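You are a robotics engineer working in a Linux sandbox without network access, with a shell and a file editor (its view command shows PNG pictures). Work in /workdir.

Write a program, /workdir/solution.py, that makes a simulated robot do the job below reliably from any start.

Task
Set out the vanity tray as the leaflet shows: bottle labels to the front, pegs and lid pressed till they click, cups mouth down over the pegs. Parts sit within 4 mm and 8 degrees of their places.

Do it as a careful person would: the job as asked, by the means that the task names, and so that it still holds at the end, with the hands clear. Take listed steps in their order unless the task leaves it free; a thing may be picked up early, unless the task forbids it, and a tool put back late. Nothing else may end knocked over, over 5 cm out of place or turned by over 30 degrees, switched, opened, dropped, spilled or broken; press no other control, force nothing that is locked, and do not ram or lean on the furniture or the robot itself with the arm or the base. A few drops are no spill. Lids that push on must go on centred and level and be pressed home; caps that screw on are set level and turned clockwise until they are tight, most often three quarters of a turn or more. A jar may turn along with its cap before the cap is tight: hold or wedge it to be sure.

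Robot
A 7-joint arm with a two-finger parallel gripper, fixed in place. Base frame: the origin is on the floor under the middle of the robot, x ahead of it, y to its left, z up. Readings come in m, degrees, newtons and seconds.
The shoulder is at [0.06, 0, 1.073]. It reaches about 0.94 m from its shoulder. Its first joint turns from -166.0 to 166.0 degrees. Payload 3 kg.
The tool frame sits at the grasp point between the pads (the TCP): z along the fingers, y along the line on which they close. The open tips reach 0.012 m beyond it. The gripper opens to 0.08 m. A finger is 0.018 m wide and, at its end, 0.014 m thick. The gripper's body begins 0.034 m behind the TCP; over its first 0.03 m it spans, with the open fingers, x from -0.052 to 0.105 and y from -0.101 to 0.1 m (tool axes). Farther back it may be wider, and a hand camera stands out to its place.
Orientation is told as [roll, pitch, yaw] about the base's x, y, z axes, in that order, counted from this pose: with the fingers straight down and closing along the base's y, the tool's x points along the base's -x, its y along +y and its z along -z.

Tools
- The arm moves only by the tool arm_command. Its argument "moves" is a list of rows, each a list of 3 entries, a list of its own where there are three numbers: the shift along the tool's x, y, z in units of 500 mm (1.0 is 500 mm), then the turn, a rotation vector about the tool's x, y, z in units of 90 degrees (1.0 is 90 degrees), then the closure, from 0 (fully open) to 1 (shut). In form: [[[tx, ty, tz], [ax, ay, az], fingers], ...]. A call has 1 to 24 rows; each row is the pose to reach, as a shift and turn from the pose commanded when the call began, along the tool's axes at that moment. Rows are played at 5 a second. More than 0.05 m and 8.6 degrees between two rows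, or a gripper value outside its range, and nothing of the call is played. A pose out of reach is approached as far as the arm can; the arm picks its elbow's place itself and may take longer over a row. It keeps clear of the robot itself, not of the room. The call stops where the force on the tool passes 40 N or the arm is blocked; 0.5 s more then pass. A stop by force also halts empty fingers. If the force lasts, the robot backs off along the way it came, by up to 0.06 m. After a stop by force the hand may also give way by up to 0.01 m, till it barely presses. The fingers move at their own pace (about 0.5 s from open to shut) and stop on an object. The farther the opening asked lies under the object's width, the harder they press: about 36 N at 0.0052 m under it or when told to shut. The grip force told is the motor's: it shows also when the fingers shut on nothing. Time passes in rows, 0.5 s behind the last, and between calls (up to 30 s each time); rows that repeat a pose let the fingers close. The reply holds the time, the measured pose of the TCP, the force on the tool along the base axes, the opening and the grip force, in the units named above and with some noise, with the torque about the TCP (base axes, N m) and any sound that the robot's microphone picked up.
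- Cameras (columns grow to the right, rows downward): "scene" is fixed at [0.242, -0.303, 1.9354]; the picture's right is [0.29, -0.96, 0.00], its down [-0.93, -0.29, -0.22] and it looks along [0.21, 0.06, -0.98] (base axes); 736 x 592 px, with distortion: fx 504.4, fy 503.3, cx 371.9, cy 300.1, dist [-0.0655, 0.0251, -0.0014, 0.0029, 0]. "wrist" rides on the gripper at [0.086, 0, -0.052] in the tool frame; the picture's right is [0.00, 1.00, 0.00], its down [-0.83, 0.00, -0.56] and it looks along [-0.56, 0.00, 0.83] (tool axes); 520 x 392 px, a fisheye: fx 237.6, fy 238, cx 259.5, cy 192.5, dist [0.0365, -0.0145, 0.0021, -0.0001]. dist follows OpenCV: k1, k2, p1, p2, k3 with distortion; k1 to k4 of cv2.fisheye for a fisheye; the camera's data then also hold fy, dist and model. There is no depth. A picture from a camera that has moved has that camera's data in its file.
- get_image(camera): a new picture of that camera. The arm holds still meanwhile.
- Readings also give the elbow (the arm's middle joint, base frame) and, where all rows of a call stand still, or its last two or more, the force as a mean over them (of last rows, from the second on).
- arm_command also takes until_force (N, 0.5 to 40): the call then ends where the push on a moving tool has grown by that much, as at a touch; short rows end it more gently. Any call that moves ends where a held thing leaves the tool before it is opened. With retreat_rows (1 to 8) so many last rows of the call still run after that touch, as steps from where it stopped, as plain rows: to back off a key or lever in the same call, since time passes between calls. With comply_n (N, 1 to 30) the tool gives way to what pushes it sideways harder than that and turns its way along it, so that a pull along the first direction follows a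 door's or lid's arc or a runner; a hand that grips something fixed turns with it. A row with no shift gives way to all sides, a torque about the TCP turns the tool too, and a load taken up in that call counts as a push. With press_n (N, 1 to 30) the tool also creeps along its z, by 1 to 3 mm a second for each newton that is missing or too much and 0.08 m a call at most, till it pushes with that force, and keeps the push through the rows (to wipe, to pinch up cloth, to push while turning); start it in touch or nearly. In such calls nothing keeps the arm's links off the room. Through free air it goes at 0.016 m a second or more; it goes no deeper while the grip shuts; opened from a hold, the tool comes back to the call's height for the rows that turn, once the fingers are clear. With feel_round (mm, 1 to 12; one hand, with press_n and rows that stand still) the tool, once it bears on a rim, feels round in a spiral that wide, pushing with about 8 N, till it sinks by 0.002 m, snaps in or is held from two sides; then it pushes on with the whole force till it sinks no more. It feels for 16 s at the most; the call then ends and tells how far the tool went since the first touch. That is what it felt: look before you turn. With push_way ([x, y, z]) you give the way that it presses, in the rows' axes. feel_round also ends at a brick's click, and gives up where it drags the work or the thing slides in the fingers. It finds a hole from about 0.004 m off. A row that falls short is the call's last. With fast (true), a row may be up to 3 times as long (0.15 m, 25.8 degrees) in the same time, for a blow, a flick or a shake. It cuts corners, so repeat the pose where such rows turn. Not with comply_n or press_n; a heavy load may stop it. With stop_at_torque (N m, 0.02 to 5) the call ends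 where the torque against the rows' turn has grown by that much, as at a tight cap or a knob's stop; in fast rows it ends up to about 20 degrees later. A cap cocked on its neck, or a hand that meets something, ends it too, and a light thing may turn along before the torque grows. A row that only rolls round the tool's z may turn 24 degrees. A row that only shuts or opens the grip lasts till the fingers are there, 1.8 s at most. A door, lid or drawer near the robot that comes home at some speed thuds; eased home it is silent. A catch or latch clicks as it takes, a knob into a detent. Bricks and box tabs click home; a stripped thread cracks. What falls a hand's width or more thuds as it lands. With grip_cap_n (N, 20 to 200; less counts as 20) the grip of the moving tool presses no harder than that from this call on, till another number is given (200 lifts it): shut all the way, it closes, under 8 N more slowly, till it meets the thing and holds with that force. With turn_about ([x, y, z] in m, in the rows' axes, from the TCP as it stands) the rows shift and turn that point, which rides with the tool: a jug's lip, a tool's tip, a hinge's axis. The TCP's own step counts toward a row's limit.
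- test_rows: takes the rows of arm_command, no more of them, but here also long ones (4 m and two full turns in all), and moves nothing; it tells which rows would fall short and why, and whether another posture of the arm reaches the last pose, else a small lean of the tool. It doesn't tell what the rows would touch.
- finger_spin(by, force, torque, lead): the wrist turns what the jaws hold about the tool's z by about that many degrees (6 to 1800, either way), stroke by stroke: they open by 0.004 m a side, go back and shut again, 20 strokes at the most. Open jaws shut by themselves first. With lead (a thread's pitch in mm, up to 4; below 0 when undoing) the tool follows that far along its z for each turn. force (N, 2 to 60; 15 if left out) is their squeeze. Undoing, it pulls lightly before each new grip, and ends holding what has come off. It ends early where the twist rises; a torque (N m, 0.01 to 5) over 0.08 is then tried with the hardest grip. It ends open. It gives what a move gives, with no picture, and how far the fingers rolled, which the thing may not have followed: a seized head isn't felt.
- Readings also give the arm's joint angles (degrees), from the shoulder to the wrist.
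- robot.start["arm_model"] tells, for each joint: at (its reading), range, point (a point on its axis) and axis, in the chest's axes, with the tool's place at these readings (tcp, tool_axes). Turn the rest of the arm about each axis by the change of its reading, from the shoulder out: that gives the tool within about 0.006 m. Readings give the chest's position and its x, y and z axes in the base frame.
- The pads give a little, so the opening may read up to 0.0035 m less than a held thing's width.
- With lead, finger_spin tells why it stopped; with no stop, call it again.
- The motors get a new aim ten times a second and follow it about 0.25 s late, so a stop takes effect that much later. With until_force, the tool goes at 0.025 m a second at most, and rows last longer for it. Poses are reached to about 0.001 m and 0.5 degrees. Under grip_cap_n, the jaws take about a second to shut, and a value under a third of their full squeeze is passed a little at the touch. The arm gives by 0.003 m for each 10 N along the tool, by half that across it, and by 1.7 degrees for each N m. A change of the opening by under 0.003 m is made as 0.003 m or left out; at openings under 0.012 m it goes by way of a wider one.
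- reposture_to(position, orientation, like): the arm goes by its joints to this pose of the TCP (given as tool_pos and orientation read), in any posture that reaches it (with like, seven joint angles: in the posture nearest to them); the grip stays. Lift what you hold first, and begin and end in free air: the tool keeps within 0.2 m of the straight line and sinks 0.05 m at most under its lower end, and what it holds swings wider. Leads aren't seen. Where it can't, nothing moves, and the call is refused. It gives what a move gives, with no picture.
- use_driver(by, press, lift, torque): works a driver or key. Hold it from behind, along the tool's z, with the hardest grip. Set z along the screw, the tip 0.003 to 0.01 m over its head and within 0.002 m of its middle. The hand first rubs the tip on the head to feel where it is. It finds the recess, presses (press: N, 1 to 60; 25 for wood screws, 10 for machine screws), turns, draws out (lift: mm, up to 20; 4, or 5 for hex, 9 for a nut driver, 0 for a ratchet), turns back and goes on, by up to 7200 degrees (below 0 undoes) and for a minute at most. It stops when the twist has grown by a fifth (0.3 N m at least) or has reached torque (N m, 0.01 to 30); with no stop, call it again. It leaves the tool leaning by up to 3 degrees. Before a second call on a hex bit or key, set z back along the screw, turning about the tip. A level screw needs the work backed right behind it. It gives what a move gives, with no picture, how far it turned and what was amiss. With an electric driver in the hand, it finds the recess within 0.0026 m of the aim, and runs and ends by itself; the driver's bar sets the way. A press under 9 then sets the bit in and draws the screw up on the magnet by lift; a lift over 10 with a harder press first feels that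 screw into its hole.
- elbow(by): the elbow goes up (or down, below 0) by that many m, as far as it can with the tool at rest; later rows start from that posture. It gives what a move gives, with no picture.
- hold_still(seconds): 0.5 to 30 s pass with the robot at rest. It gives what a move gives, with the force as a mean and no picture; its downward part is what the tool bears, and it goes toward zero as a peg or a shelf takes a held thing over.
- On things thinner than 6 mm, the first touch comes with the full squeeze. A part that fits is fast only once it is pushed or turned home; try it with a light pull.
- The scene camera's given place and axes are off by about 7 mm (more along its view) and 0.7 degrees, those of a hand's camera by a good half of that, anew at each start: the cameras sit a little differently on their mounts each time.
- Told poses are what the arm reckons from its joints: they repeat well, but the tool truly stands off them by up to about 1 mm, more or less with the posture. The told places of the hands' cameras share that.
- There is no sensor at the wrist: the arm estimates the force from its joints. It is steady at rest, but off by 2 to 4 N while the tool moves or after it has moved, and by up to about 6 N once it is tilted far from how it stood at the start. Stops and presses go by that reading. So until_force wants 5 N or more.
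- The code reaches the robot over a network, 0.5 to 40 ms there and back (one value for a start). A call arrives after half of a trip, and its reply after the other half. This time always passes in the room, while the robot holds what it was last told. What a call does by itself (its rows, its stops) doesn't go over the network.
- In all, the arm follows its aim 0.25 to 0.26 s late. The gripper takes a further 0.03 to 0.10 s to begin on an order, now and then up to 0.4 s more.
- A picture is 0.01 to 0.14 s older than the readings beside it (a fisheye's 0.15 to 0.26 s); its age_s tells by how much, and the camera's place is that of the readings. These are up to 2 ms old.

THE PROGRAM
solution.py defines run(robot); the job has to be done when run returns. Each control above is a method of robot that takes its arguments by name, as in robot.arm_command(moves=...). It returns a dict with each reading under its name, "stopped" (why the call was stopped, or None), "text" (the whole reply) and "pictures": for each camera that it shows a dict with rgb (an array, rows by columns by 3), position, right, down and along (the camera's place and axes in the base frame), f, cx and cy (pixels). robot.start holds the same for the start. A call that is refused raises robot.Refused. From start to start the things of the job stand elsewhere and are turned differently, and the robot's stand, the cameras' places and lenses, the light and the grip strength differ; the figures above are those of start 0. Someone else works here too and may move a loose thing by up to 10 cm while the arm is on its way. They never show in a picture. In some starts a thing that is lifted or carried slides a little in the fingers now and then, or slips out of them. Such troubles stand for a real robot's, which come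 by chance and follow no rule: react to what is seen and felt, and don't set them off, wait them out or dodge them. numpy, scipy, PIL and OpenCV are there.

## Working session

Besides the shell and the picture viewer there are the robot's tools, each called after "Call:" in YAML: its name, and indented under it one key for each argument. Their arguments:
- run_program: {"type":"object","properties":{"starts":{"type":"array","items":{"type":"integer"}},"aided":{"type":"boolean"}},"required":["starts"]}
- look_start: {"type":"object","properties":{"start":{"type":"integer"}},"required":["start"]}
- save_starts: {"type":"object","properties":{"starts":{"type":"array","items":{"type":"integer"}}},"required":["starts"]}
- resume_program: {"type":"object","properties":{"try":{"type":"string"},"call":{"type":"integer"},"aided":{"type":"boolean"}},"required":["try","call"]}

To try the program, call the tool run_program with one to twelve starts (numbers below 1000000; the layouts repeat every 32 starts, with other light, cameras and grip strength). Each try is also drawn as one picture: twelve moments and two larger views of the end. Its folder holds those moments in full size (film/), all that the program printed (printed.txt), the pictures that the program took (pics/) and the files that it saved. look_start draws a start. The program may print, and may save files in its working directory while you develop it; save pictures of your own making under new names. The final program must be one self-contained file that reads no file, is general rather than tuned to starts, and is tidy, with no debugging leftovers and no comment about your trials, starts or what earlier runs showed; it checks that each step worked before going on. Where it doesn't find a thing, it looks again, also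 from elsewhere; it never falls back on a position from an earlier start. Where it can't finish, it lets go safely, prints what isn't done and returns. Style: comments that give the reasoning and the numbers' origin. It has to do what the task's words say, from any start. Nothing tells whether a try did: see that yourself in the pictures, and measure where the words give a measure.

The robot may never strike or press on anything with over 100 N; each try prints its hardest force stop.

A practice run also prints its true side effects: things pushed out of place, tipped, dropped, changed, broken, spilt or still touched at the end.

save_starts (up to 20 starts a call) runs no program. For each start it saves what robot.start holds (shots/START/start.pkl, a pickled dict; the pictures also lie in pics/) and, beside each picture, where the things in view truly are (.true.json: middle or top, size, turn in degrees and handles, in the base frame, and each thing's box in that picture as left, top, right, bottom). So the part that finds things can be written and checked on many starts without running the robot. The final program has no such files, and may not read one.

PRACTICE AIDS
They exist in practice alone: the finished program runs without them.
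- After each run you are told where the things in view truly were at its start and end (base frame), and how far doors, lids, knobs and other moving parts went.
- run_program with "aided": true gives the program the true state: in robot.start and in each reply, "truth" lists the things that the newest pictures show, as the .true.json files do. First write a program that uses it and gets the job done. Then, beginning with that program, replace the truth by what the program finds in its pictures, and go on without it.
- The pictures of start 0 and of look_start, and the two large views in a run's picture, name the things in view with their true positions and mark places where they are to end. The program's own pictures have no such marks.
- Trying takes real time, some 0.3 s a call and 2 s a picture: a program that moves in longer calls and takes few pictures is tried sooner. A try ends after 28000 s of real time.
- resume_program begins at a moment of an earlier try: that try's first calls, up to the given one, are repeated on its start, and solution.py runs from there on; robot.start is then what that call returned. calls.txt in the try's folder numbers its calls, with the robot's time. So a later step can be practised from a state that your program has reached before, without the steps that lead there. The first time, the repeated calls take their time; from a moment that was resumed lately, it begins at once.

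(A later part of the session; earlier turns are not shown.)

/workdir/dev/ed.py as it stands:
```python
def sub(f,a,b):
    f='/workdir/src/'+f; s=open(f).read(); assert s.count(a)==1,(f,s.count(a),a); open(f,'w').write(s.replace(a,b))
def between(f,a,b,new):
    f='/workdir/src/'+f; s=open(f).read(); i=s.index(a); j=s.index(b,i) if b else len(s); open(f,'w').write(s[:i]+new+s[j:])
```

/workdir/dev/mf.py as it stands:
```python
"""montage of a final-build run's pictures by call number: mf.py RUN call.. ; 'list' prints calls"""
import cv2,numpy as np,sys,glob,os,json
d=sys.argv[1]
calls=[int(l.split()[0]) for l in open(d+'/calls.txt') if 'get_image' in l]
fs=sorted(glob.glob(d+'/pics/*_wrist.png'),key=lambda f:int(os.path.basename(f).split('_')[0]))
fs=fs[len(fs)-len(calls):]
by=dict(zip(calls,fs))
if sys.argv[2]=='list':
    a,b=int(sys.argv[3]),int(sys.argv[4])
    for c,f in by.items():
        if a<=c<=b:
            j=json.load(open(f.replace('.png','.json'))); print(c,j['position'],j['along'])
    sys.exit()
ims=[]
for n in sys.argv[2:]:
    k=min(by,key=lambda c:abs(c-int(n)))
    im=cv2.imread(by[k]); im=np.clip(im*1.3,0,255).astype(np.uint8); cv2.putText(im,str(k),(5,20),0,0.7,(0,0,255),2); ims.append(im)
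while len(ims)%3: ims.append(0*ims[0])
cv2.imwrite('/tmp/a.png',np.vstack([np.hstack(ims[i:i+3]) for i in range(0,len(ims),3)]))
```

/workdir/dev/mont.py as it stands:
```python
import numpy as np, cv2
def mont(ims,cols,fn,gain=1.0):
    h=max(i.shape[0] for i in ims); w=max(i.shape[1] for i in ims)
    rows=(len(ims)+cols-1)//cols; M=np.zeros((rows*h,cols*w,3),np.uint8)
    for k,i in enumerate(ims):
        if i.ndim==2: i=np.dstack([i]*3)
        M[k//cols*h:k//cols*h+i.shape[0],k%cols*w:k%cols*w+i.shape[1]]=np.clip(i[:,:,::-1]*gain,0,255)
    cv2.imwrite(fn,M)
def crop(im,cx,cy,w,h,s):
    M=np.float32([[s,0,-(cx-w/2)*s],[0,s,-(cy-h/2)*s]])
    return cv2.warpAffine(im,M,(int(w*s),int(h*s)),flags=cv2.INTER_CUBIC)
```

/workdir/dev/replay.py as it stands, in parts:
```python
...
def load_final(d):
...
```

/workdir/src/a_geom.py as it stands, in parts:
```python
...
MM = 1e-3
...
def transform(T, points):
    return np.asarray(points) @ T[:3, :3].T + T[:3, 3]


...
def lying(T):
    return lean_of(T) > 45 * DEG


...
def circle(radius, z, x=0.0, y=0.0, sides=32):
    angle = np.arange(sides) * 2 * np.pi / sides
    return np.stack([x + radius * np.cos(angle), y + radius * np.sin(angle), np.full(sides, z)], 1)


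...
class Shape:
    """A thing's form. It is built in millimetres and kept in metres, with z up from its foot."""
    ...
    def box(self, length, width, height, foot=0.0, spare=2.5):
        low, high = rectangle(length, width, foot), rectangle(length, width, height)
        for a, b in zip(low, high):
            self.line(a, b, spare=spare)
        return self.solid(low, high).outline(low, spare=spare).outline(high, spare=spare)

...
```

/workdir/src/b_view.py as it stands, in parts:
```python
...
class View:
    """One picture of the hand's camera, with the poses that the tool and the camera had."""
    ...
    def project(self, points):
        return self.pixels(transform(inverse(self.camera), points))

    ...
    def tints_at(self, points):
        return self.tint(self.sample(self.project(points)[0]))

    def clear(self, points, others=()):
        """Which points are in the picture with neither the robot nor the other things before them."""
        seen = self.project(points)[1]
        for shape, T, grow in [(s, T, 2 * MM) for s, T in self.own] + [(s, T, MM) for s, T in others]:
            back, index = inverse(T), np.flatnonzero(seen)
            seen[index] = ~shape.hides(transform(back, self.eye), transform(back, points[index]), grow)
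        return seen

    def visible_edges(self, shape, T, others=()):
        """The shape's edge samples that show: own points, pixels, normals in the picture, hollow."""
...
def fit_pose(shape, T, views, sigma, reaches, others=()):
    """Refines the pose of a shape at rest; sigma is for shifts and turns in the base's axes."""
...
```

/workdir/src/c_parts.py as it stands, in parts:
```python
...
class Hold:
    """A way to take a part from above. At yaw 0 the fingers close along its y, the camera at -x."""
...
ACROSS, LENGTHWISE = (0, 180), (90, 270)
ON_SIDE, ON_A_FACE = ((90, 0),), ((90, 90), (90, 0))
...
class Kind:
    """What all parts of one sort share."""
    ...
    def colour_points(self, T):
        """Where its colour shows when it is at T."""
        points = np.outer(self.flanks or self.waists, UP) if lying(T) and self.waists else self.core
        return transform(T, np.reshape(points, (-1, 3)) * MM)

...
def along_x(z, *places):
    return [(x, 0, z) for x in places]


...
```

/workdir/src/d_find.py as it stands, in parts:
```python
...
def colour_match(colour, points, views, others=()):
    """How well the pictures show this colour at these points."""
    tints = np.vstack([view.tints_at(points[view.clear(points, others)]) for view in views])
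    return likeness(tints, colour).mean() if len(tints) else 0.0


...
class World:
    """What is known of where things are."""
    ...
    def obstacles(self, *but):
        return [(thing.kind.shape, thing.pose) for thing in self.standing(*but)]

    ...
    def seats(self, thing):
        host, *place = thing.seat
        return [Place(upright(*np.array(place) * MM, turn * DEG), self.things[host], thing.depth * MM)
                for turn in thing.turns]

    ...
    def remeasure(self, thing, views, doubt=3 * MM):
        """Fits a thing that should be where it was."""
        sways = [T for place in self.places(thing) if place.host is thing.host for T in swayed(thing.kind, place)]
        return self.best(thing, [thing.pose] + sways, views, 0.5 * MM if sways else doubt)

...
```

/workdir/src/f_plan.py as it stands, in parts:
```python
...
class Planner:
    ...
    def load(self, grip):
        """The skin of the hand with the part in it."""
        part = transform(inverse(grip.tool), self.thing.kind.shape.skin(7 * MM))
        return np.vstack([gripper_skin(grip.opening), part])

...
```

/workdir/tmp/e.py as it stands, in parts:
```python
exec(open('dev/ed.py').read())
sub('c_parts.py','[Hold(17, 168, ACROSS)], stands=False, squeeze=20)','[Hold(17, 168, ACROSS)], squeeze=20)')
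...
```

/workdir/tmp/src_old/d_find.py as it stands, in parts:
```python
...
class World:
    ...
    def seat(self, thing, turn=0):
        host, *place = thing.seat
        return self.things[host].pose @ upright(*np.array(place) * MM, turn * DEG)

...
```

View /workdir/runs/047_start305/film.png

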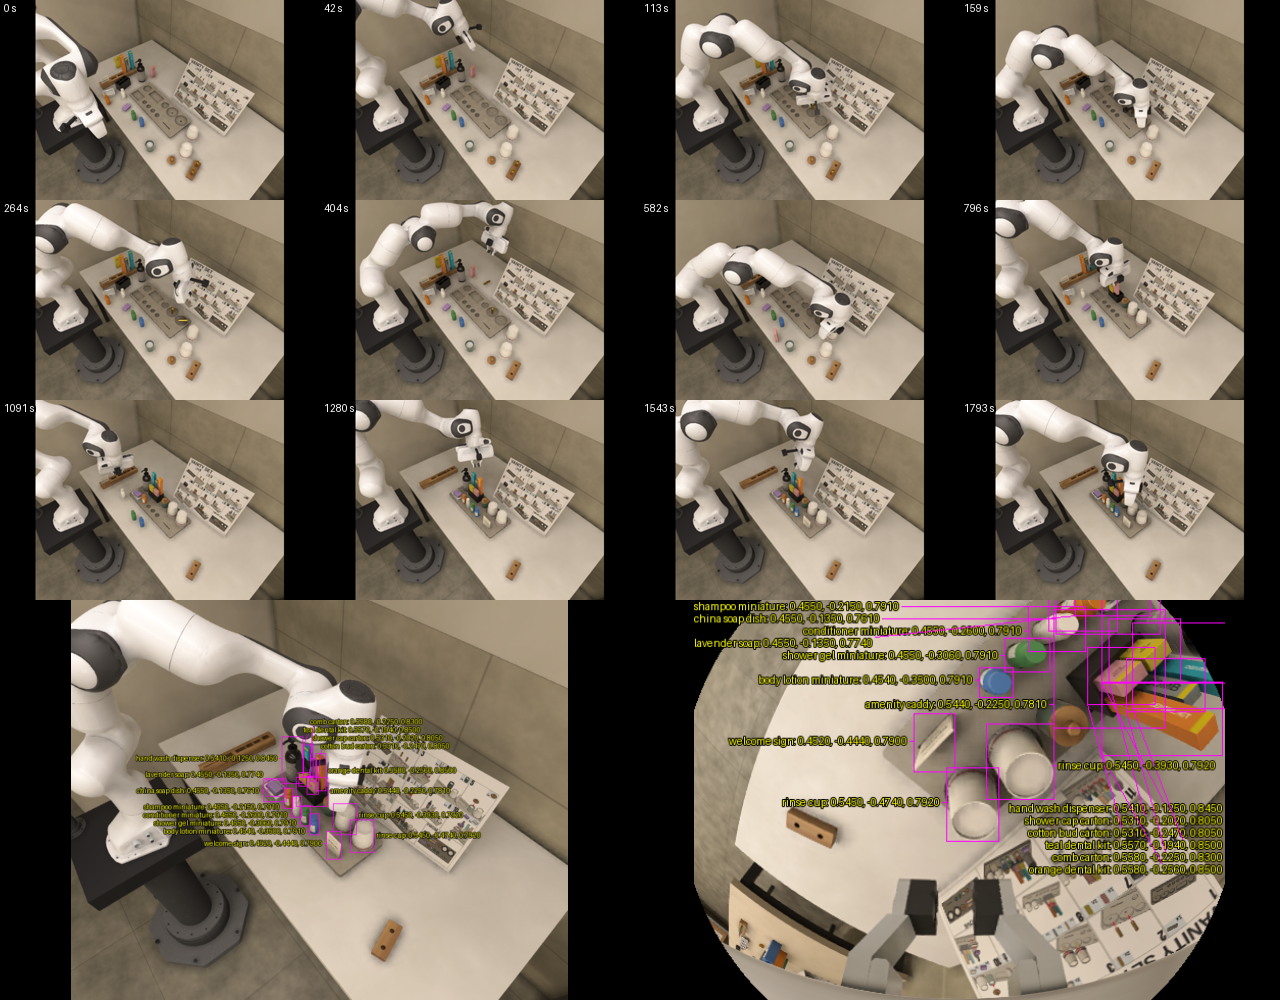

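```bash
cd /workdir; python3 dev/mf.py runs/047_start305 list 680 790 | cut -c1-110; cat > /tmp/s14.py <<'EOF'
exec(open('/workdir/dev/replay.py').read())
np.set_printoptions(precision=1,suppress=True,linewidth=200)
def seat_all(W,names=None):
    for t in W.things.values():
        if t.seat and (names is None or t.name in names):
            t.pose=W.seats(t)[0].pose; t.host=W.things[t.seat[0]]; t.seated=True; t.clicked=True
for s in range(300,310):
    W,view,calls=load_final('runs/047_start%d'%s); seat_all(W)
    print(s,calls[-3:])
    for c in calls[-3:]:
        v=view(c,0.015); out=[]
        for thing in W.things.values():
            if not thing.seat: continue
            others=W.obstacles(thing); core=thing.kind.colour_points(thing.pose)
            if (len(core) and np.linalg.norm(core.mean(0)-v.eye)<0.33 and v.clear(core,others).mean()>0.7 and len(v.visible_edges(thing.kind.shape,thing.pose,others)[0])>=30):
                out.append('%s %.2f'%(thing.name[:8],W.remeasure(thing,[v])[1]))
        print('   ',*out)
EOF
python3 /tmp/s14.py
```

```text
682 [0.4385, 0.1113, 0.8211] [-0.9147, 0.0088, -0.4043]
688 [0.4508, -0.5465, 0.876] [0.0023, 0.9152, -0.4028]
690 [0.45, -0.5474, 0.856] [0.002, 0.9153, -0.4028]
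704 [0.4537, -0.5461, 0.8757] [-0.0133, 0.9151, -0.403]
707 [0.3932, -0.3795, 1.0638] [0.3706, -0.4233, -0.8267]
709 [0.3998, -0.1399, 1.0707] [0.4499, -0.1858, -0.8736]
711 [0.4728, -0.2137, 1.1204] [0.4308, -0.2245, -0.874]
713 [0.4185, -0.3725, 1.0699] [0.3405, -0.3488, -0.8732]
715 [0.5018, -0.2005, 1.1099] [0.1881, -0.0899, -0.978]
718 [0.6119, -0.2514, 1.1101] [-0.191, 0.0845, -0.9779]
720 [0.5321, -0.281, 1.1108] [0.0848, 0.1907, -0.978]
723 [0.5826, -0.1713, 1.1105] [-0.0853, -0.1899, -0.9781]
726 [0.4254, -0.6939, 1.1328] [0.0532, 0.1981, -0.9788]
728 [0.5201, -0.5807, 1.1321] [0.0092, 0.205, -0.9787]
730 [0.6392, -0.1514, 1.1323] [-0.1184, 0.1774, -0.977]
733 [0.6375, 0.0874, 1.1317] [-0.1841, 0.1078, -0.977]
736 [0.3605, 0.1764, 1.1237] [0.3142, -0.0922, -0.9449]
738 [0.4068, -0.0508, 1.124] [0.1875, -0.2713, -0.9441]
741 [0.3571, -0.4316, 1.1237] [-0.0658, -0.3255, -0.9432]
743 [0.3431, -0.5727, 1.1239] [-0.102, -0.3148, -0.9437]
745 [0.5023, -0.2005, 1.1109] [0.1951, -0.0897, -0.9766]
748 [0.6139, -0.2509, 1.1103] [-0.1951, 0.0837, -0.9772]
750 [0.5332, -0.2814, 1.1105] [0.0856, 0.192, -0.9776]
753 [0.5824, -0.1718, 1.1109] [-0.0871, -0.1891, -0.9781]
755 [0.4756, 0.0957, 1.1098] [0.2036, 0.044, -0.9781]
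758 [0.5939, 0.1221, 1.11] [-0.2085, -0.0462, -0.9769]
760 [0.5485, 0.0508, 1.1111] [-0.0487, 0.199, -0.9788]
763 [0.5209, 0.1681, 1.1105] [0.0476, -0.2057, -0.9775]
767 [0.4253, -0.6951, 1.1309] [0.0535, 0.2084, -0.9766]
769 [0.5213, -0.5824, 1.1307] [0.0061, 0.2103, -0.9776]
771 [0.6391, -0.1504, 1.1301] [-0.1186, 0.171, -0.9781]
773 [0.6381, 0.0866, 1.1317] [-0.1787, 0.1081, -0.978]
777 [0.3608, 0.177, 1.1235] [0.3159, -0.0931, -0.9443]
779 [0.4069, -0.0516, 1.1227] [0.1865, -0.267, -0.9455]
782 [0.3564, -0.4305, 1.1236] [-0.0642, -0.3262, -0.9432]
784 [0.3442, -0.5728, 1.1236] [-0.1023, -0.3139, -0.944]
786 [0.4983, -0.2035, 1.111] [0.1935, -0.0868, -0.9772]
789 [0.6098, -0.2543, 1.1103] [-0.1919, 0.0874, -0.9775]
300 [530, 532, 534]
    yellow c 0.82 pink car 0.86 orange k 0.94 dispense 0.53 soap 0.56 shampoo 0.89 conditio 0.91 shower g 0.74 body lot 0.87
    yellow c 0.98 pink car 0.96 orange k 0.89 comb 0.35 teal kit 0.78 dispense 0.36 shampoo 0.66 conditio 0.91 shower g 0.60 body lot 0.62
    left cup 0.62 right cu 0.70 lid 0.46 yellow c 0.74 pink car 0.60 orange k 0.83 comb 0.51 shampoo 0.77 conditio 0.94 shower g 0.63 body lot 0.84 sign 0.68
301 [526, 528, 530]
    yellow c 0.93 pink car 0.88 orange k 0.86 comb 0.55 soap 0.61 shampoo 0.87 conditio 0.87 shower g 0.70 body lot 0.75
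    yellow c 0.82 pink car 0.95 orange k 0.96 comb 0.18 teal kit 0.87 dispense 0.48 shampoo 0.76 conditio 0.52 shower g 0.59 body lot 0.68
    left cup 0.54 right cu 0.59 lid 0.41 yellow c 0.77 pink car 0.75 orange k 0.81 comb 0.42 shampoo 0.67 conditio 0.83 shower g 0.53 body lot 0.74 sign 0.69
302 [548, 550, 552]
    yellow c 0.88 pink car 0.88 dispense 0.58 soap 0.62 shampoo 0.91 conditio 0.85 shower g 0.78 body lot 0.85
    yellow c 0.96 pink car 0.98 orange k 0.90 comb 0.20 teal kit 0.79 dispense 0.51 shampoo 0.72 conditio 0.86 shower g 0.56 body lot 0.62
    left cup 0.62 right cu 0.79 lid 0.55 yellow c 0.85 pink car 0.73 orange k 0.83 comb 0.47 shampoo 0.79 conditio 0.93 shower g 0.76 body lot 0.78 sign 0.62
303 [527, 529, 531]
    yellow c 0.85 pink car 0.85 orange k 0.80 comb 0.60 soap 0.49 shampoo 0.82 conditio 0.90 shower g 0.70 body lot 0.84
    yellow c 0.83 pink car 0.84 orange k 0.98 comb 0.43 teal kit 0.84 dispense 0.57 shampoo 0.69 conditio 0.65 shower g 0.53 body lot 0.62
    left cup 0.56 right cu 0.57 lid 0.51 yellow c 0.68 pink car 0.78 orange k 0.74 comb 0.61 shampoo 0.72 conditio 0.83 shower g 0.44 body lot 0.78 sign 0.65
304 [580, 582, 584]
    yellow c 0.85 pink car 0.88 orange k 0.86 comb 0.56 dispense 0.35 soap 0.59 shampoo 0.88 conditio 0.86 shower g 0.73 body lot 0.79
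    yellow c 0.79 pink car 0.81 orange k 0.84 comb 0.21 teal kit 0.84 dispense 0.42 shampoo 0.57 conditio 0.32 shower g 0.60 body lot 0.59
    left cup 0.54 right cu 0.55 lid 0.44 yellow c 0.71 pink car 0.69 orange k 0.73 comb 0.47 shampoo 0.66 conditio 0.80 shower g 0.55 body lot 0.82 sign 0.66
305 [844, 846, 848]
    yellow c 0.88 pink car 0.90 dispense 0.55 soap 0.74 shampoo 0.83 conditio 0.82 shower g 0.90 body lot 0.88
    yellow c 0.79 pink car 0.83 orange k 0.96 comb 0.04 teal kit 0.89 dispense 0.43 shampoo 0.77 conditio 0.90 shower g 0.65 body lot 0.63
    left cup 0.57 right cu 0.64 lid 0.55 yellow c 0.79 pink car 0.82 comb 0.81 conditio 0.77 shower g 0.77 body lot 0.85 sign 0.61
306 [967, 969, 971]
    yellow c 0.72 pink car 0.88 orange k 0.92 dispense 0.47 soap 0.60 shampoo 0.86 conditio 0.07 shower g 0.79 body lot 0.83
    yellow c 0.89 pink car 0.94 orange k 0.83 comb 0.32 teal kit 0.84 dispense 0.43 shampoo 0.63 conditio 0.19 shower g 0.49 body lot 0.53
    left cup 0.48 right cu 0.58 lid 0.55 yellow c 0.65 pink car 0.73 orange k 0.76 comb 0.44 shampoo 0.68 conditio 0.04 shower g 0.64 body lot 0.78 sign 0.67
307 [505, 508, 510]
    yellow c 0.98 pink car 0.90 orange k 0.92 comb 0.73 soap 0.56 shampoo 0.91 conditio 0.92 shower g 0.70 body lot 0.88
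    left cup 0.58 lid 0.71 yellow c 0.88 pink car 0.93 orange k 0.96 comb 0.29 teal kit 0.88 dispense 0.58 shampoo 0.83 conditio 0.77 shower g 0.63 body lot 0.68
    left cup 0.61 right cu 0.68 lid 0.51 yellow c 0.76 pink car 0.78 orange k 0.87 comb 0.59 shampoo 0.77 conditio 0.93 shower g 0.65 body lot 0.87 sign 0.77
308 [559, 561, 565]
    left cup 0.63 lid 0.56 orange k 0.74 comb 0.00 teal kit 0.86 dispense 0.52 shampoo 0.73 shower g 0.65
    left cup 0.68 lid 0.74 caddy 0.14 yellow c 0.86 pink car 0.99 orange k 0.86 teal kit 0.86 shampoo 0.83 conditio 0.81 shower g 0.45 body lot 0.56
    yellow c 0.76 pink car 0.82 orange k 0.72 teal kit 0.85 dispense 0.63 shampoo 0.61 conditio 0.61
309 [571, 574, 576]
    yellow c 0.83 pink car 0.85 orange k 0.84 comb 0.60 soap 0.54 shampoo 0.87 conditio 0.83 shower g 0.77 body lot 0.85
    left cup 0.58 lid 0.69 yellow c 0.80 pink car 0.88 orange k 0.93 comb 0.40 teal kit 0.89 dispense 0.55 shampoo 0.56 conditio 0.38 shower g 0.50 body lot 0.51
    left cup 0.55 right cu 0.52 lid 0.48 yellow c 0.67 pink car 0.71 orange k 0.76 comb 0.42 shampoo 0.72 conditio 0.77 shower g 0.51 body lot 0.85 sign 0.73
```

```bash
cd /workdir; cat > /tmp/s15.py <<'EOF'
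exec(open('/workdir/dev/replay.py').read())
np.set_printoptions(precision=2,suppress=True,linewidth=200)
def seat_all(W,names=None):
    for t in W.things.values():
        if t.seat and (names is None or t.name in names):
            t.pose=W.seats(t)[0].pose; t.host=W.things[t.seat[0]]; t.seated=True; t.clicked=True
W,view,calls=load_final('runs/047_start305'); seat_all(W)
th=W.things['comb']; ims=[]
d='runs/047_start305'
fs=sorted(glob.glob(d+'/pics/*_wrist.png'),key=lambda f:int(os.path.basename(f).split('_')[0])); by=dict(zip(calls,fs[len(fs)-len(calls):]))
for c in (458,461,711,713,715,718,720,723):
    v=view(c,0.015); others=W.obstacles(th)
    T,fit=fit_pose(th.kind.shape,th.pose,[v],[.002,.002,.0005,.026,.026,.05],(4,3,2,2),others)
    core=th.kind.colour_points(T)
    print(c,round(fit.support,2),fit.count,round(colour_match(th.colour,core,[v],others),2),v.tints_at(core).mean(0),v.clear(core,others).mean(),round(W.remeasure(th,[v])[1],2))
    im=cv2.imread(by[c]); K=4; big=cv2.resize(im,None,fx=K,fy=K,interpolation=cv2.INTER_CUBIC)
    p=v.project(core)[0]; cc=p.mean(0).astype(int)
    for q in v.visible_edges(th.kind.shape,T,others)[1]: cv2.circle(big,tuple(((q+.5)*K).astype(int)),1,(0,0,255),-1)
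    for q in p: cv2.circle(big,tuple(((q+.5)*K).astype(int)),2,(0,255,0),-1)
    x0,y0=np.clip(cc[0]-40,0,440)*K,np.clip(cc[1]-40,0,312)*K; ims.append(big[y0:y0+80*K,x0:x0+80*K])
cv2.imwrite('/tmp/a.png',np.vstack([np.hstack(ims[:4]),np.hstack(ims[4:])]))
EOF
python3 /tmp/s15.py; grep -n "^COMB\|^KIT" -A3 src/c_parts.py
```

```text
458 0.0 0 0.0 [-0.02 -0.11 -1.12] 0.0 0.0
461 0.78 37 0.95 [ 0.07 -0.22 -0.32] 0.5 0.71
711 0.9 82 0.02 [ 0.   -0.24 -0.45] 1.0 0.03
713 0.94 33 0.79 [-0.04 -0.03 -0.88] 1.0 0.72
715 0.95 66 0.0 [ 0.03 -0.39 -0.28] 1.0 0.0
718 0.77 81 0.0 [ 0.04 -0.35 -0.72] 1.0 0.0
720 0.77 39 0.92 [ 0.06 -0.17 -0.34] 0.5 0.71
723 0.87 39 0.92 [-0.13 -0.05 -0.61] 0.5 0.84
188:KIT = Kind(Shape().box(26, 17, 190, foot=1.5), 180, along_x(190, -6, 6), [Hold(17, 168, ACROSS)], wobble=4, squeeze=20,
189-           lies=ON_A_FACE, waists=(176, 150, 105, 80, 50, 20))
190:COMB = Kind(Shape().box(26, 13, 150, foot=1.5), 180, along_x(120, -6, 6), [Hold(13, 131, ACROSS)], wobble=4, squeeze=20,
191-            lies=ON_A_FACE, waists=(137, 110, 75, 45, 15))
192-DISPENSER = Kind(dispenser_shape(), 360, round_z(8, 152) + round_z(5, 188),
193-                 [Hold(23.4, 174, LENGTHWISE), Hold(23.4, 174, (70, 110, 250, 290), cost=0.5)],
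```

View /tmp/a.png

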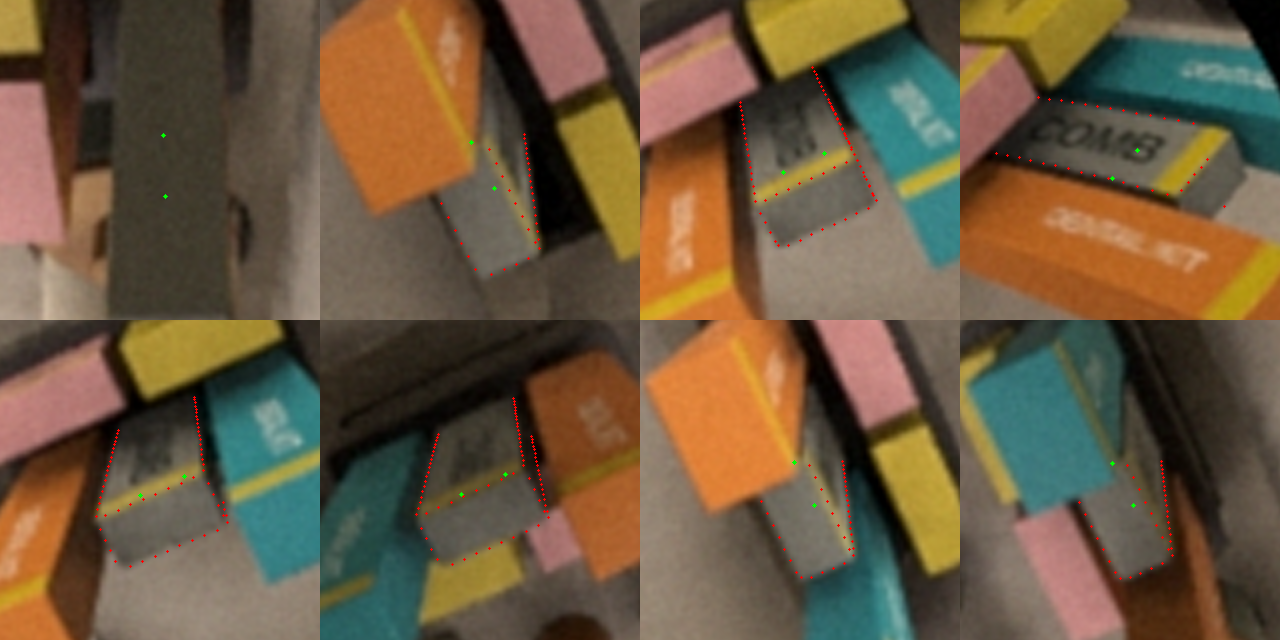

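```bash
cd /workdir; grep -n "core" src/*.py | cut -c1-170; cat dev/common.py | head -40; grep -n "along_x(1[25]0" bak/*/c_parts.py | cut -c1-150 | head -20
```

```text
src/c_parts.py:113:    core: list              # inner points at which its colour shows from above
src/c_parts.py:140:        points = np.outer(self.flanks or self.waists, UP) if lying(T) and self.waists else self.core
src/d_find.py:78:        """Slides and turns the resting thing over the patch: the (score, pose) of each peak."""
src/d_find.py:84:        points, tangents, core = transform(rest, points[crown]), tangents[crown], kind.colour_points(rest)
src/d_find.py:104:        colours = at_levels(core, lambda _, seen: likeness(seen, thing.colour) ** 0.5 * hue_match(seen, thing.colour))
src/d_find.py:109:            score = np.zeros((rows, columns), np.float32)
src/d_find.py:112:                    cv2.scaleAdd(window, factor, score, score)
src/d_find.py:113:            if len(core):
src/d_find.py:114:                score *= sum(windows(colours, core @ axes)) / len(core)
src/d_find.py:115:            best_yaw[score > best] = yaw
src/d_find.py:116:            best = np.maximum(best, score)
src/d_find.py:425:            core = thing.kind.colour_points(thing.pose)
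src/d_find.py:426:            if (len(core) and np.linalg.norm(core.mean(0) - view.eye) < 0.33 and view.clear(core, others).mean() > 0.7
src/d_find.py:429:                if rating < 0.25: note(f"   review {thing.name} {rating:.2f} at {np.linalg.norm(core.mean(0) - view.eye):.2f}", _n())
import sys,glob,pickle,json,os,time
sys.path.insert(0,'/workdir/dev')
for f in sorted(glob.glob('/workdir/src/[a-y]_*.py')):
    exec(compile(open(f).read(),f,'exec'),globals())
from mont import *
_n=lambda:0
_nudged=nudged
def nudged(T,step,frame=None): return _nudged(T,np.asarray(step))
np.set_printoptions(precision=4,suppress=True,linewidth=170)
def overlay(view,items,s=4,box=None,gain=1.3,size=None,others=()):
    pts=[view.visible_edges(sh,T,others)[1] for sh,T in items]
    allp=np.vstack(pts)
    if box is None:
        if len(allp)==0: return np.zeros((10,10,3),np.uint8)
        lo,hi=allp.min(0)-8,allp.max(0)+8; c=(lo+hi)/2; w,h=hi-lo
        if size: s=size/max(w,h); w=h=max(w,h)
    else: c=np.array(box[:2]); w,h=box[2:]
    im=crop(np.clip(view.rgb*gain,0,255).astype(np.uint8),c[0],c[1],w,h,s)
    cols=[(255,0,0),(0,255,0),(0,80,255),(255,0,255),(255,255,0),(0,255,255)]
    for k,p in enumerate(pts):
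        for u in (p-(c-[w/2,h/2]))*s: cv2.circle(im,(int(u[0]*16),int(u[1]*16)),16 if s>1.6 else 8,cols[k%6],-1,cv2.LINE_AA,4)
    return im
def ortho(view,T,xr,yr,z,s):
    X,Y=np.meshgrid(np.arange(xr[0],xr[1],1/s),np.arange(yr[1],yr[0],-1/s))
    px,ok=view.project(transform(T,np.stack([X,Y,0*X+z],-1)*MM))
    return view.sample(px,view.rgb,cv2.INTER_CUBIC)*ok[...,None]
def fit_shape(builder,par,T,views,reaches=(5,4,3,2,2),fixed=(),psig=(4,4,0,0,0,5),others=()):
    keys=[k for k in par if k not in fixed]; par=dict(par)
    sig=np.concatenate([np.array(psig)*np.array([MM]*3+[DEG]*3),np.full(len(keys),3.0)])+1e-9
    for reach in reaches:
        sh=builder(**par); M=[]
        for v in views:
            eye=transform(inverse(T),v.eye); P,tn,ho=sh.edges(eye); k=~sh.hides(eye,P,-0.4*MM); k[k]=v.clear(transform(T,P[k]),others)
            _,px,nr,ho=v.visible_edges(sh,T,others); o,s=v.steps(px,nr,ho,reach); M.append((v,eye,k,nr,(px*nr).sum(1)+o,s))
        def res(z):
            d=z*sig; s2=builder(**{**par,**{k:par[k]+d[6+i] for i,k in enumerate(keys)}}); T2=nudged(T,d[:6],pose(T[:3,3]))
            return np.concatenate([(v.project(transform(T2,s2.edges(eye)[0][k]))[0]*nr).sum(1)-f for v,eye,k,nr,f,s in M])
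        z=np.zeros(len(sig)); r=res(z); J=[]
        for e in np.eye(len(z)):
            try: J.append((res(2e-3*e)-r)/2e-3)
bak/src_024b/c_parts.py:148:COMB = Kind(Shape().box(26, 13, 150, foot=1.5), 180, along_x(120, -6, 6), [Hold(13, 131, ACROSS)], squeeze=20)
bak/src_025b/c_parts.py:170:COMB = Kind(Shape().box(26, 13, 150, foot=1.5), 180, along_x(120, -6, 6), [Hold(13, 131, ACROSS)], wobble=4, squeeze=20,
bak/src_030/c_parts.py:173:COMB = Kind(Shape().box(26, 13, 150, foot=1.5), 180, along_x(120, -6, 6), [Hold(13, 131, ACROSS)], wobble=4, squeeze=20,
bak/src_032/c_parts.py:190:COMB = Kind(Shape().box(26, 13, 150, foot=1.5), 180, along_x(120, -6, 6), [Hold(13, 131, ACROSS)], wobble=4, squeeze=20,
bak/src_033/c_parts.py:190:COMB = Kind(Shape().box(26, 13, 150, foot=1.5), 180, along_x(120, -6, 6), [Hold(13, 131, ACROSS)], wobble=4, squeeze=20,
bak/src_034/c_parts.py:191:COMB = Kind(Shape().box(26, 13, 150, foot=1.5), 180, along_x(120, -6, 6), [Hold(13, 131, ACROSS)], wobble=4, squeeze=20,
bak/src_035/c_parts.py:192:COMB = Kind(Shape().box(26, 13, 150, foot=1.5), 180, along_x(120, -6, 6), [Hold(13, 131, ACROSS)], wobble=4, squeeze=20,
bak/src_039/c_parts.py:192:COMB = Kind(Shape().box(26, 13, 150, foot=1.5), 180, along_x(120, -6, 6), [Hold(13, 131, ACROSS)], wobble=4, squeeze=20,
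bak/src_040/c_parts.py:189:COMB = Kind(Shape().box(26, 13, 150, foot=1.5), 180, along_x(120, -6, 6), [Hold(13, 131, ACROSS)], wobble=4, squeeze=20,
bak/src_040pre/c_parts.py:189:COMB = Kind(Shape().box(26, 13, 150, foot=1.5), 180, along_x(120, -6, 6), [Hold(13, 131, ACROSS)], wobble=4, squeeze=20,
bak/src_041/c_parts.py:189:COMB = Kind(Shape().box(26, 13, 150, foot=1.5), 180, along_x(120, -6, 6), [Hold(13, 131, ACROSS)], wobble=4, squeeze=20,
bak/src_042/c_parts.py:189:COMB = Kind(Shape().box(26, 13, 150, foot=1.5), 180, along_x(120, -6, 6), [Hold(13, 131, ACROSS)], wobble=4, squeeze=20,
bak/src_043/c_parts.py:190:COMB = Kind(Shape().box(26, 13, 150, foot=1.5), 180, along_x(120, -6, 6), [Hold(13, 131, ACROSS)], wobble=4, squeeze=20,
bak/src_044/c_parts.py:190:COMB = Kind(Shape().box(26, 13, 150, foot=1.5), 180, along_x(120, -6, 6), [Hold(13, 131, ACROSS)], wobble=4, squeeze=20,
bak/src_047/c_parts.py:190:COMB = Kind(Shape().box(26, 13, 150, foot=1.5), 180, along_x(120, -6, 6), [Hold(13, 131, ACROSS)], wobble=4, squeeze=20,
```

```bash
cd /workdir; cat > /tmp/s16.py <<'EOF'
exec(open('/workdir/dev/common.py').read())
def note(*a): pass
np.set_printoptions(precision=2,suppress=True,linewidth=200)
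rows=[]
for d in sorted(glob.glob('runs/041_start*'))[:10]:
    L=pickle.load(open(d+'/log.pkl','rb')); W=World()
    fs=sorted(glob.glob(d+'/pics/*_wrist.png'),key=lambda f:int(os.path.basename(f).split('_')[0]))
    metas=[m for m in L['pics'] if m['camera']=='wrist']; fs=fs[len(fs)-len(metas):]
    first=next(m['poses'] for m in metas if m['poses'].get('comb') is not None)
    th=W.things['comb']; res=[]
    for m,f in zip(metas,fs):
        poses=m['poses'] if m['poses'].get('comb') is not None else first
        if m['holding']: continue
        for k,p in poses.items(): W.things[k].pose=p
        eye=(m['tool']@L['mount'])[:3,3]
        if np.linalg.norm(eye-transform(th.pose,np.array([0,0,.15])))>0.33 or lying(th.pose): continue
        p=json.load(open(f[:-4]+'.json')); p['rgb']=cv2.imread(f)[:,:,::-1].copy()
        v=View(p,m['tool'],L['mount'],m['width']); others=W.obstacles(th); r=[]
        for z in (120,150):
            pts=transform(th.pose,np.array(along_x(z,-6,6))*MM)
            r.append(colour_match(th.colour,pts,[v],others) if v.clear(pts,others).any() else np.nan)
        res.append(r+list(v.tints_at(pts).mean(0)) if not np.isnan(r[1]) else r+[np.nan]*3)
    res=np.array(res); rows.append(res)
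    print(d,len(res),'nan',np.isnan(res[:,:2]).sum(0),'mean',np.nanmean(res[:,:2],0),'p10',np.nanpercentile(res[:,:2],10,axis=0),'tint',np.nanmedian(res[:,2:],0))
EOF
timeout 500 python3 /tmp/s16.py
```

```text
runs/041_start192 46 nan [27 29] mean [0.69 0.86] p10 [0.32 0.77] tint [-0.05 -0.   -0.43]
runs/041_start193 42 nan [32 32] mean [0.76 0.85] p10 [0.55 0.78] tint [-0.06  0.01 -0.61]
runs/041_start194 36 nan [27 28] mean [0.72 0.83] p10 [0.38 0.71] tint [-0.05 -0.02 -0.66]
runs/041_start195 43 nan [29 30] mean [0.76 0.81] p10 [0.48 0.78] tint [-0.05 -0.02 -0.54]
runs/041_start196 51 nan [24 29] mean [0.61 0.84] p10 [0.04 0.8 ] tint [-0.05 -0.01 -0.53]
runs/041_start197 36 nan [22 27] mean [0.78 0.79] p10 [0.56 0.68] tint [-0.06 -0.01 -0.52]
runs/041_start199 44 nan [26 27] mean [0.76 0.79] p10 [0.47 0.58] tint [-0.05 -0.   -0.43]
runs/041_start200 49 nan [32 36] mean [0.63 0.77] p10 [0.21 0.53] tint [-0.05 -0.01 -0.49]
runs/041_start203 193 nan [171 160] mean [0.55 0.8 ] p10 [0.01 0.56] tint [ 0.06 -0.1  -0.52]
runs/041_start204 36 nan [23 25] mean [0.65 0.75] p10 [0.29 0.4 ] tint [-0.04 -0.02 -0.57]
```

```bash
cd /workdir; cut -c1-190 runs/047_start305/calls.txt | sed -n 72,110p;  cut -c1-190 runs/047_start306/calls.txt | grep -n -i -E "DROP|stopp" | head -30
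```

```text
72 148.9 s arm_command
73 149.0 s get_image
74 150.1 s arm_command
75 150.2 s get_image
76 151.4 s arm_command
77 154.0 s arm_command
78 155.4 s arm_command
79 159.0 s arm_command
80 176.1 s arm_command
81 177.0 s arm_command
82 178.2 s arm_command
83 178.2 s get_image
84 179.4 s arm_command
85 179.4 s get_image
86 181.2 s arm_command
87 184.3 s arm_command
88 185.7 s arm_command
89 189.5 s arm_command
90 206.5 s arm_command
91 207.6 s arm_command
92 208.5 s arm_command
93 211.1 s arm_command
94 212.4 s arm_command
95 216.3 s arm_command
96 233.4 s arm_command
97 234.6 s arm_command
98 235.5 s arm_command
99 238.4 s arm_command
100 240.6 s arm_command
101 242.0 s arm_command
102 246.9 s arm_command
103 250.3 s arm_command
104 251.8 s arm_command
105 253.0 s arm_command
106 254.1 s arm_command
107 255.6 s arm_command
108 258.4 s arm_command
109 258.4 s get_image
110 263.9 s arm_command
```

View /workdir/runs/047_start306/film.png

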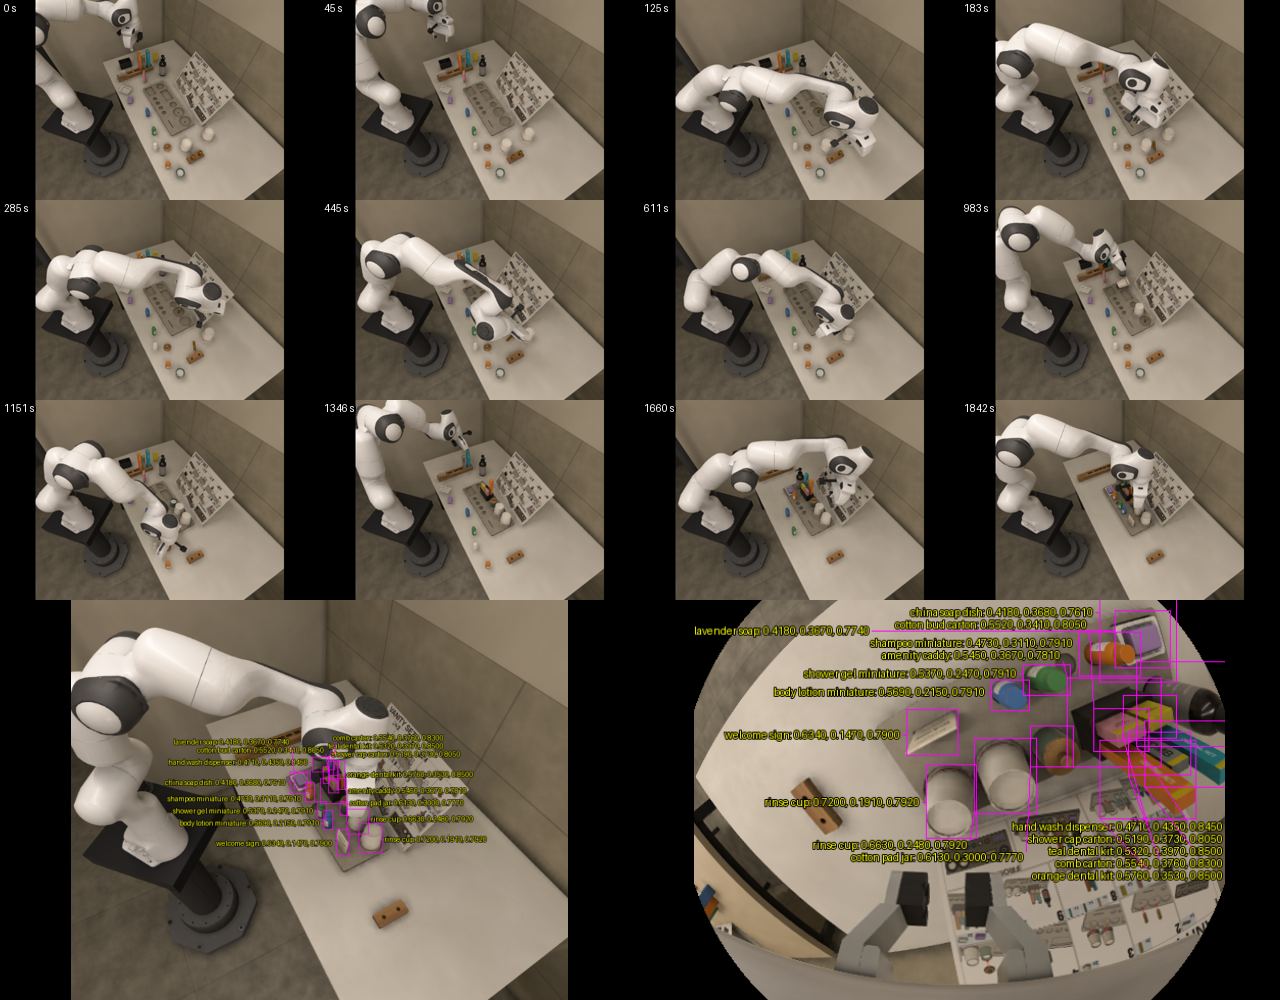

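```bash
cd /workdir; cat > /tmp/e5.py <<'EOF'
exec(open('dev/ed.py').read())
sub('c_parts.py','''COMB = Kind(Shape().box(26, 13, 150, foot=1.5), 180, along_x(120, -6, 6), [Hold(13, 131, ACROSS)], wobble=4, squeeze=20,
            lies=ON_A_FACE, waists=(137, 110, 75, 45, 15))''','''COMB = Kind(Shape().box(26, 13, 150, foot=1.5), 180, along_x(150, -6, 6) + along_x(120, -6, 6), [Hold(13, 131, ACROSS)],
            wobble=4, squeeze=20, lies=ON_A_FACE, waists=(137, 110, 75, 45, 15))''')
EOF
python3 /tmp/e5.py; python3 /tmp/s15.py; python3 dev/mf.py runs/047_start305 46 50 52 69 73 75 83 85 109
```

```text
458 0.0 0 0.0 [-0.03 -0.06 -0.9 ] 0.0 0.0
461 0.78 37 0.84 [ 0.03 -0.12 -0.42] 0.75 0.66
711 0.9 82 0.49 [-0.03 -0.13 -0.55] 1.0 0.44
713 0.94 33 0.82 [-0.04 -0.03 -0.84] 0.75 0.75
715 0.95 66 0.46 [-0.01 -0.19 -0.47] 1.0 0.42
718 0.77 81 0.44 [-0.   -0.17 -0.72] 1.0 0.33
720 0.77 39 0.9 [ 0.01 -0.08 -0.46] 0.75 0.68
723 0.87 39 0.87 [-0.09 -0.02 -0.6 ] 0.75 0.81
```

View /tmp/a.png

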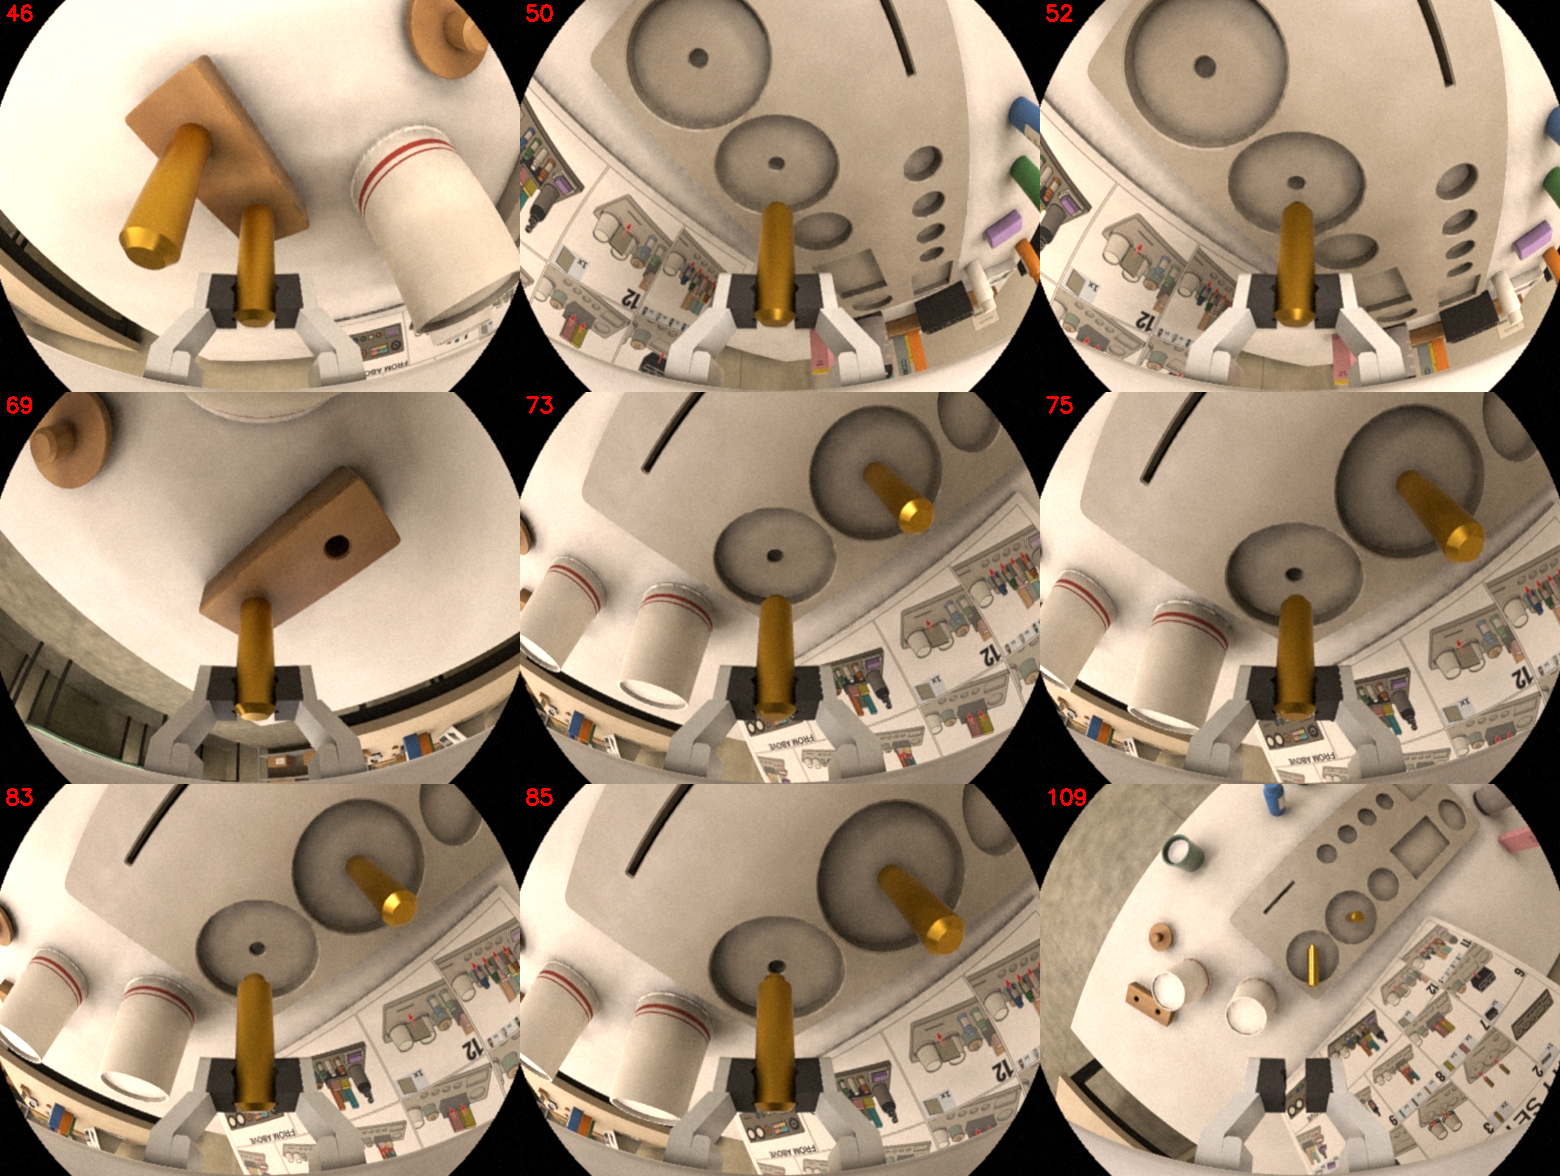

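```bash
cd /workdir; grep -n "^PEG =" -A4 src/c_parts.py; grep -n "def peg_shape" -A10 src/c_parts.py; cat /tmp/s11.py; grep -n "def feel_round" -A16 src/e_arm.py
```

```text
168:PEG = Kind(turned([(4.8, 0), (4.8, 6), (7.8, 6), (7.8, 58.6), (5, 61.8)],
169-                  [(4.6, 0.1), (7.6, 6.2), (7.8, 58.6), (5, 61.8)]), 0,
170-           along_x(52, -3, 3) + along_x(36, -3, 3), [Hold(16, 42, slack=6)], wobble=4,
171-           lies=ON_SIDE, waists=(53, 46, 36, 26, 15))
172-CUP = Kind(turned([(36, 0), (36, 4), (34.3, 4), (26.3, 85.3)], [(26.3, 85.3), (33.6, 12.5)]), 0,
exec(open('/workdir/dev/replay.py').read())
from types import SimpleNamespace as NS
np.set_printoptions(precision=1,suppress=True,linewidth=200)
W,view,calls=load_final('runs/044_start25'); th=W.things['left peg']
cases=[]
lie=upright(0.6,0.5,0.74)@PEG.resting(90,0)
def mk(held): return Load(th,NS(hold=Hold(15.6,0)),held,0.014,Place(lie),None)
for d,cs,want in (('226',(118,120),0),('226',(201,203),0),('229',(338,340),0),('235',(187,189),7),('229',(418,420),0),('224',(96,98),0),('224',(190,192),0),('235',(340,342),0),('226',(210,212),'?')):
    L,V=load_run('runs/043_start'+d,calls=cs); cases.append((d+'/%d'%cs[1],V,V[0].meta['held'],want))
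held0=cases[0][2]
for g,cs,want in ((121,(126,128),0),(121,(135,137),9),(169,(174,176),0),(169,(183,185),-8)):
    v=view(g,0.014); load=mk(held0)
    s,h=max((load.fit([v],[],(4,3,2,2),(a,k,0),1) for a in (-2.5,0,2.5) for k in (-2,0,2)),key=lambda f:f[0])
    h[:3,:3]=held0[:3,:3]
    cases.append(('25/%d'%cs[1],[view(c,0.014) for c in cs],h,want))
for name,V,held,want in cases:
    print(name,'want',want)
    for lab,vs in (('rgb',V),('yel',[v.yellowness for v in V])):
        load=mk(held); out=[]
        for turn in (0,-3,3,-7,7,-12,12):
            s,T=load.fit(vs,[],(4,3,2,2),(0,0,turn),2)
            n=sum(v.confirms(PEG.shape,v.tool@T,[]) for v in vs); m=sum(len(v.visible_edges(PEG.shape,v.tool@T,[])[0]) for v in vs)
            ang=np.degrees(Rotation.from_matrix(T[:3,:3]@held[:3,:3].T).as_rotvec()[1])
            out.append('%+5.1f:%.2f %3d/%3d'%(ang,s,n,m))
        print('  ',lab,' | '.join(out))
217:    def feel_round(self, force, spiral):
218-        """Feels round on a rim for the hole, and then presses straight down."""
219-        self.command([self.aimed] * 24, press_n=force, feel_round=spiral, push_way=(-self.aimed[2, :3]).tolist())
220-
221-    def rest(self, seconds):
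222-        self.state = self.robot.hold_still(seconds=seconds)
223-
224-    def reposture(self, T, joints):
225-        """Goes by its joints to this pose, in a posture like this one; tells whether it could."""
226-        yaw, tilt, roll = np.degrees(tool_angles(T)).tolist()
227-        try:
228-            self.state = self.robot.reposture_to(position=T[:3, 3].tolist(), orientation=[roll, -tilt, yaw],
229-                                                 like=np.degrees(joints).tolist())
230-        except self.robot.Refused:
231-            return False
232-        self.aimed = self.tool
233-        return True
```

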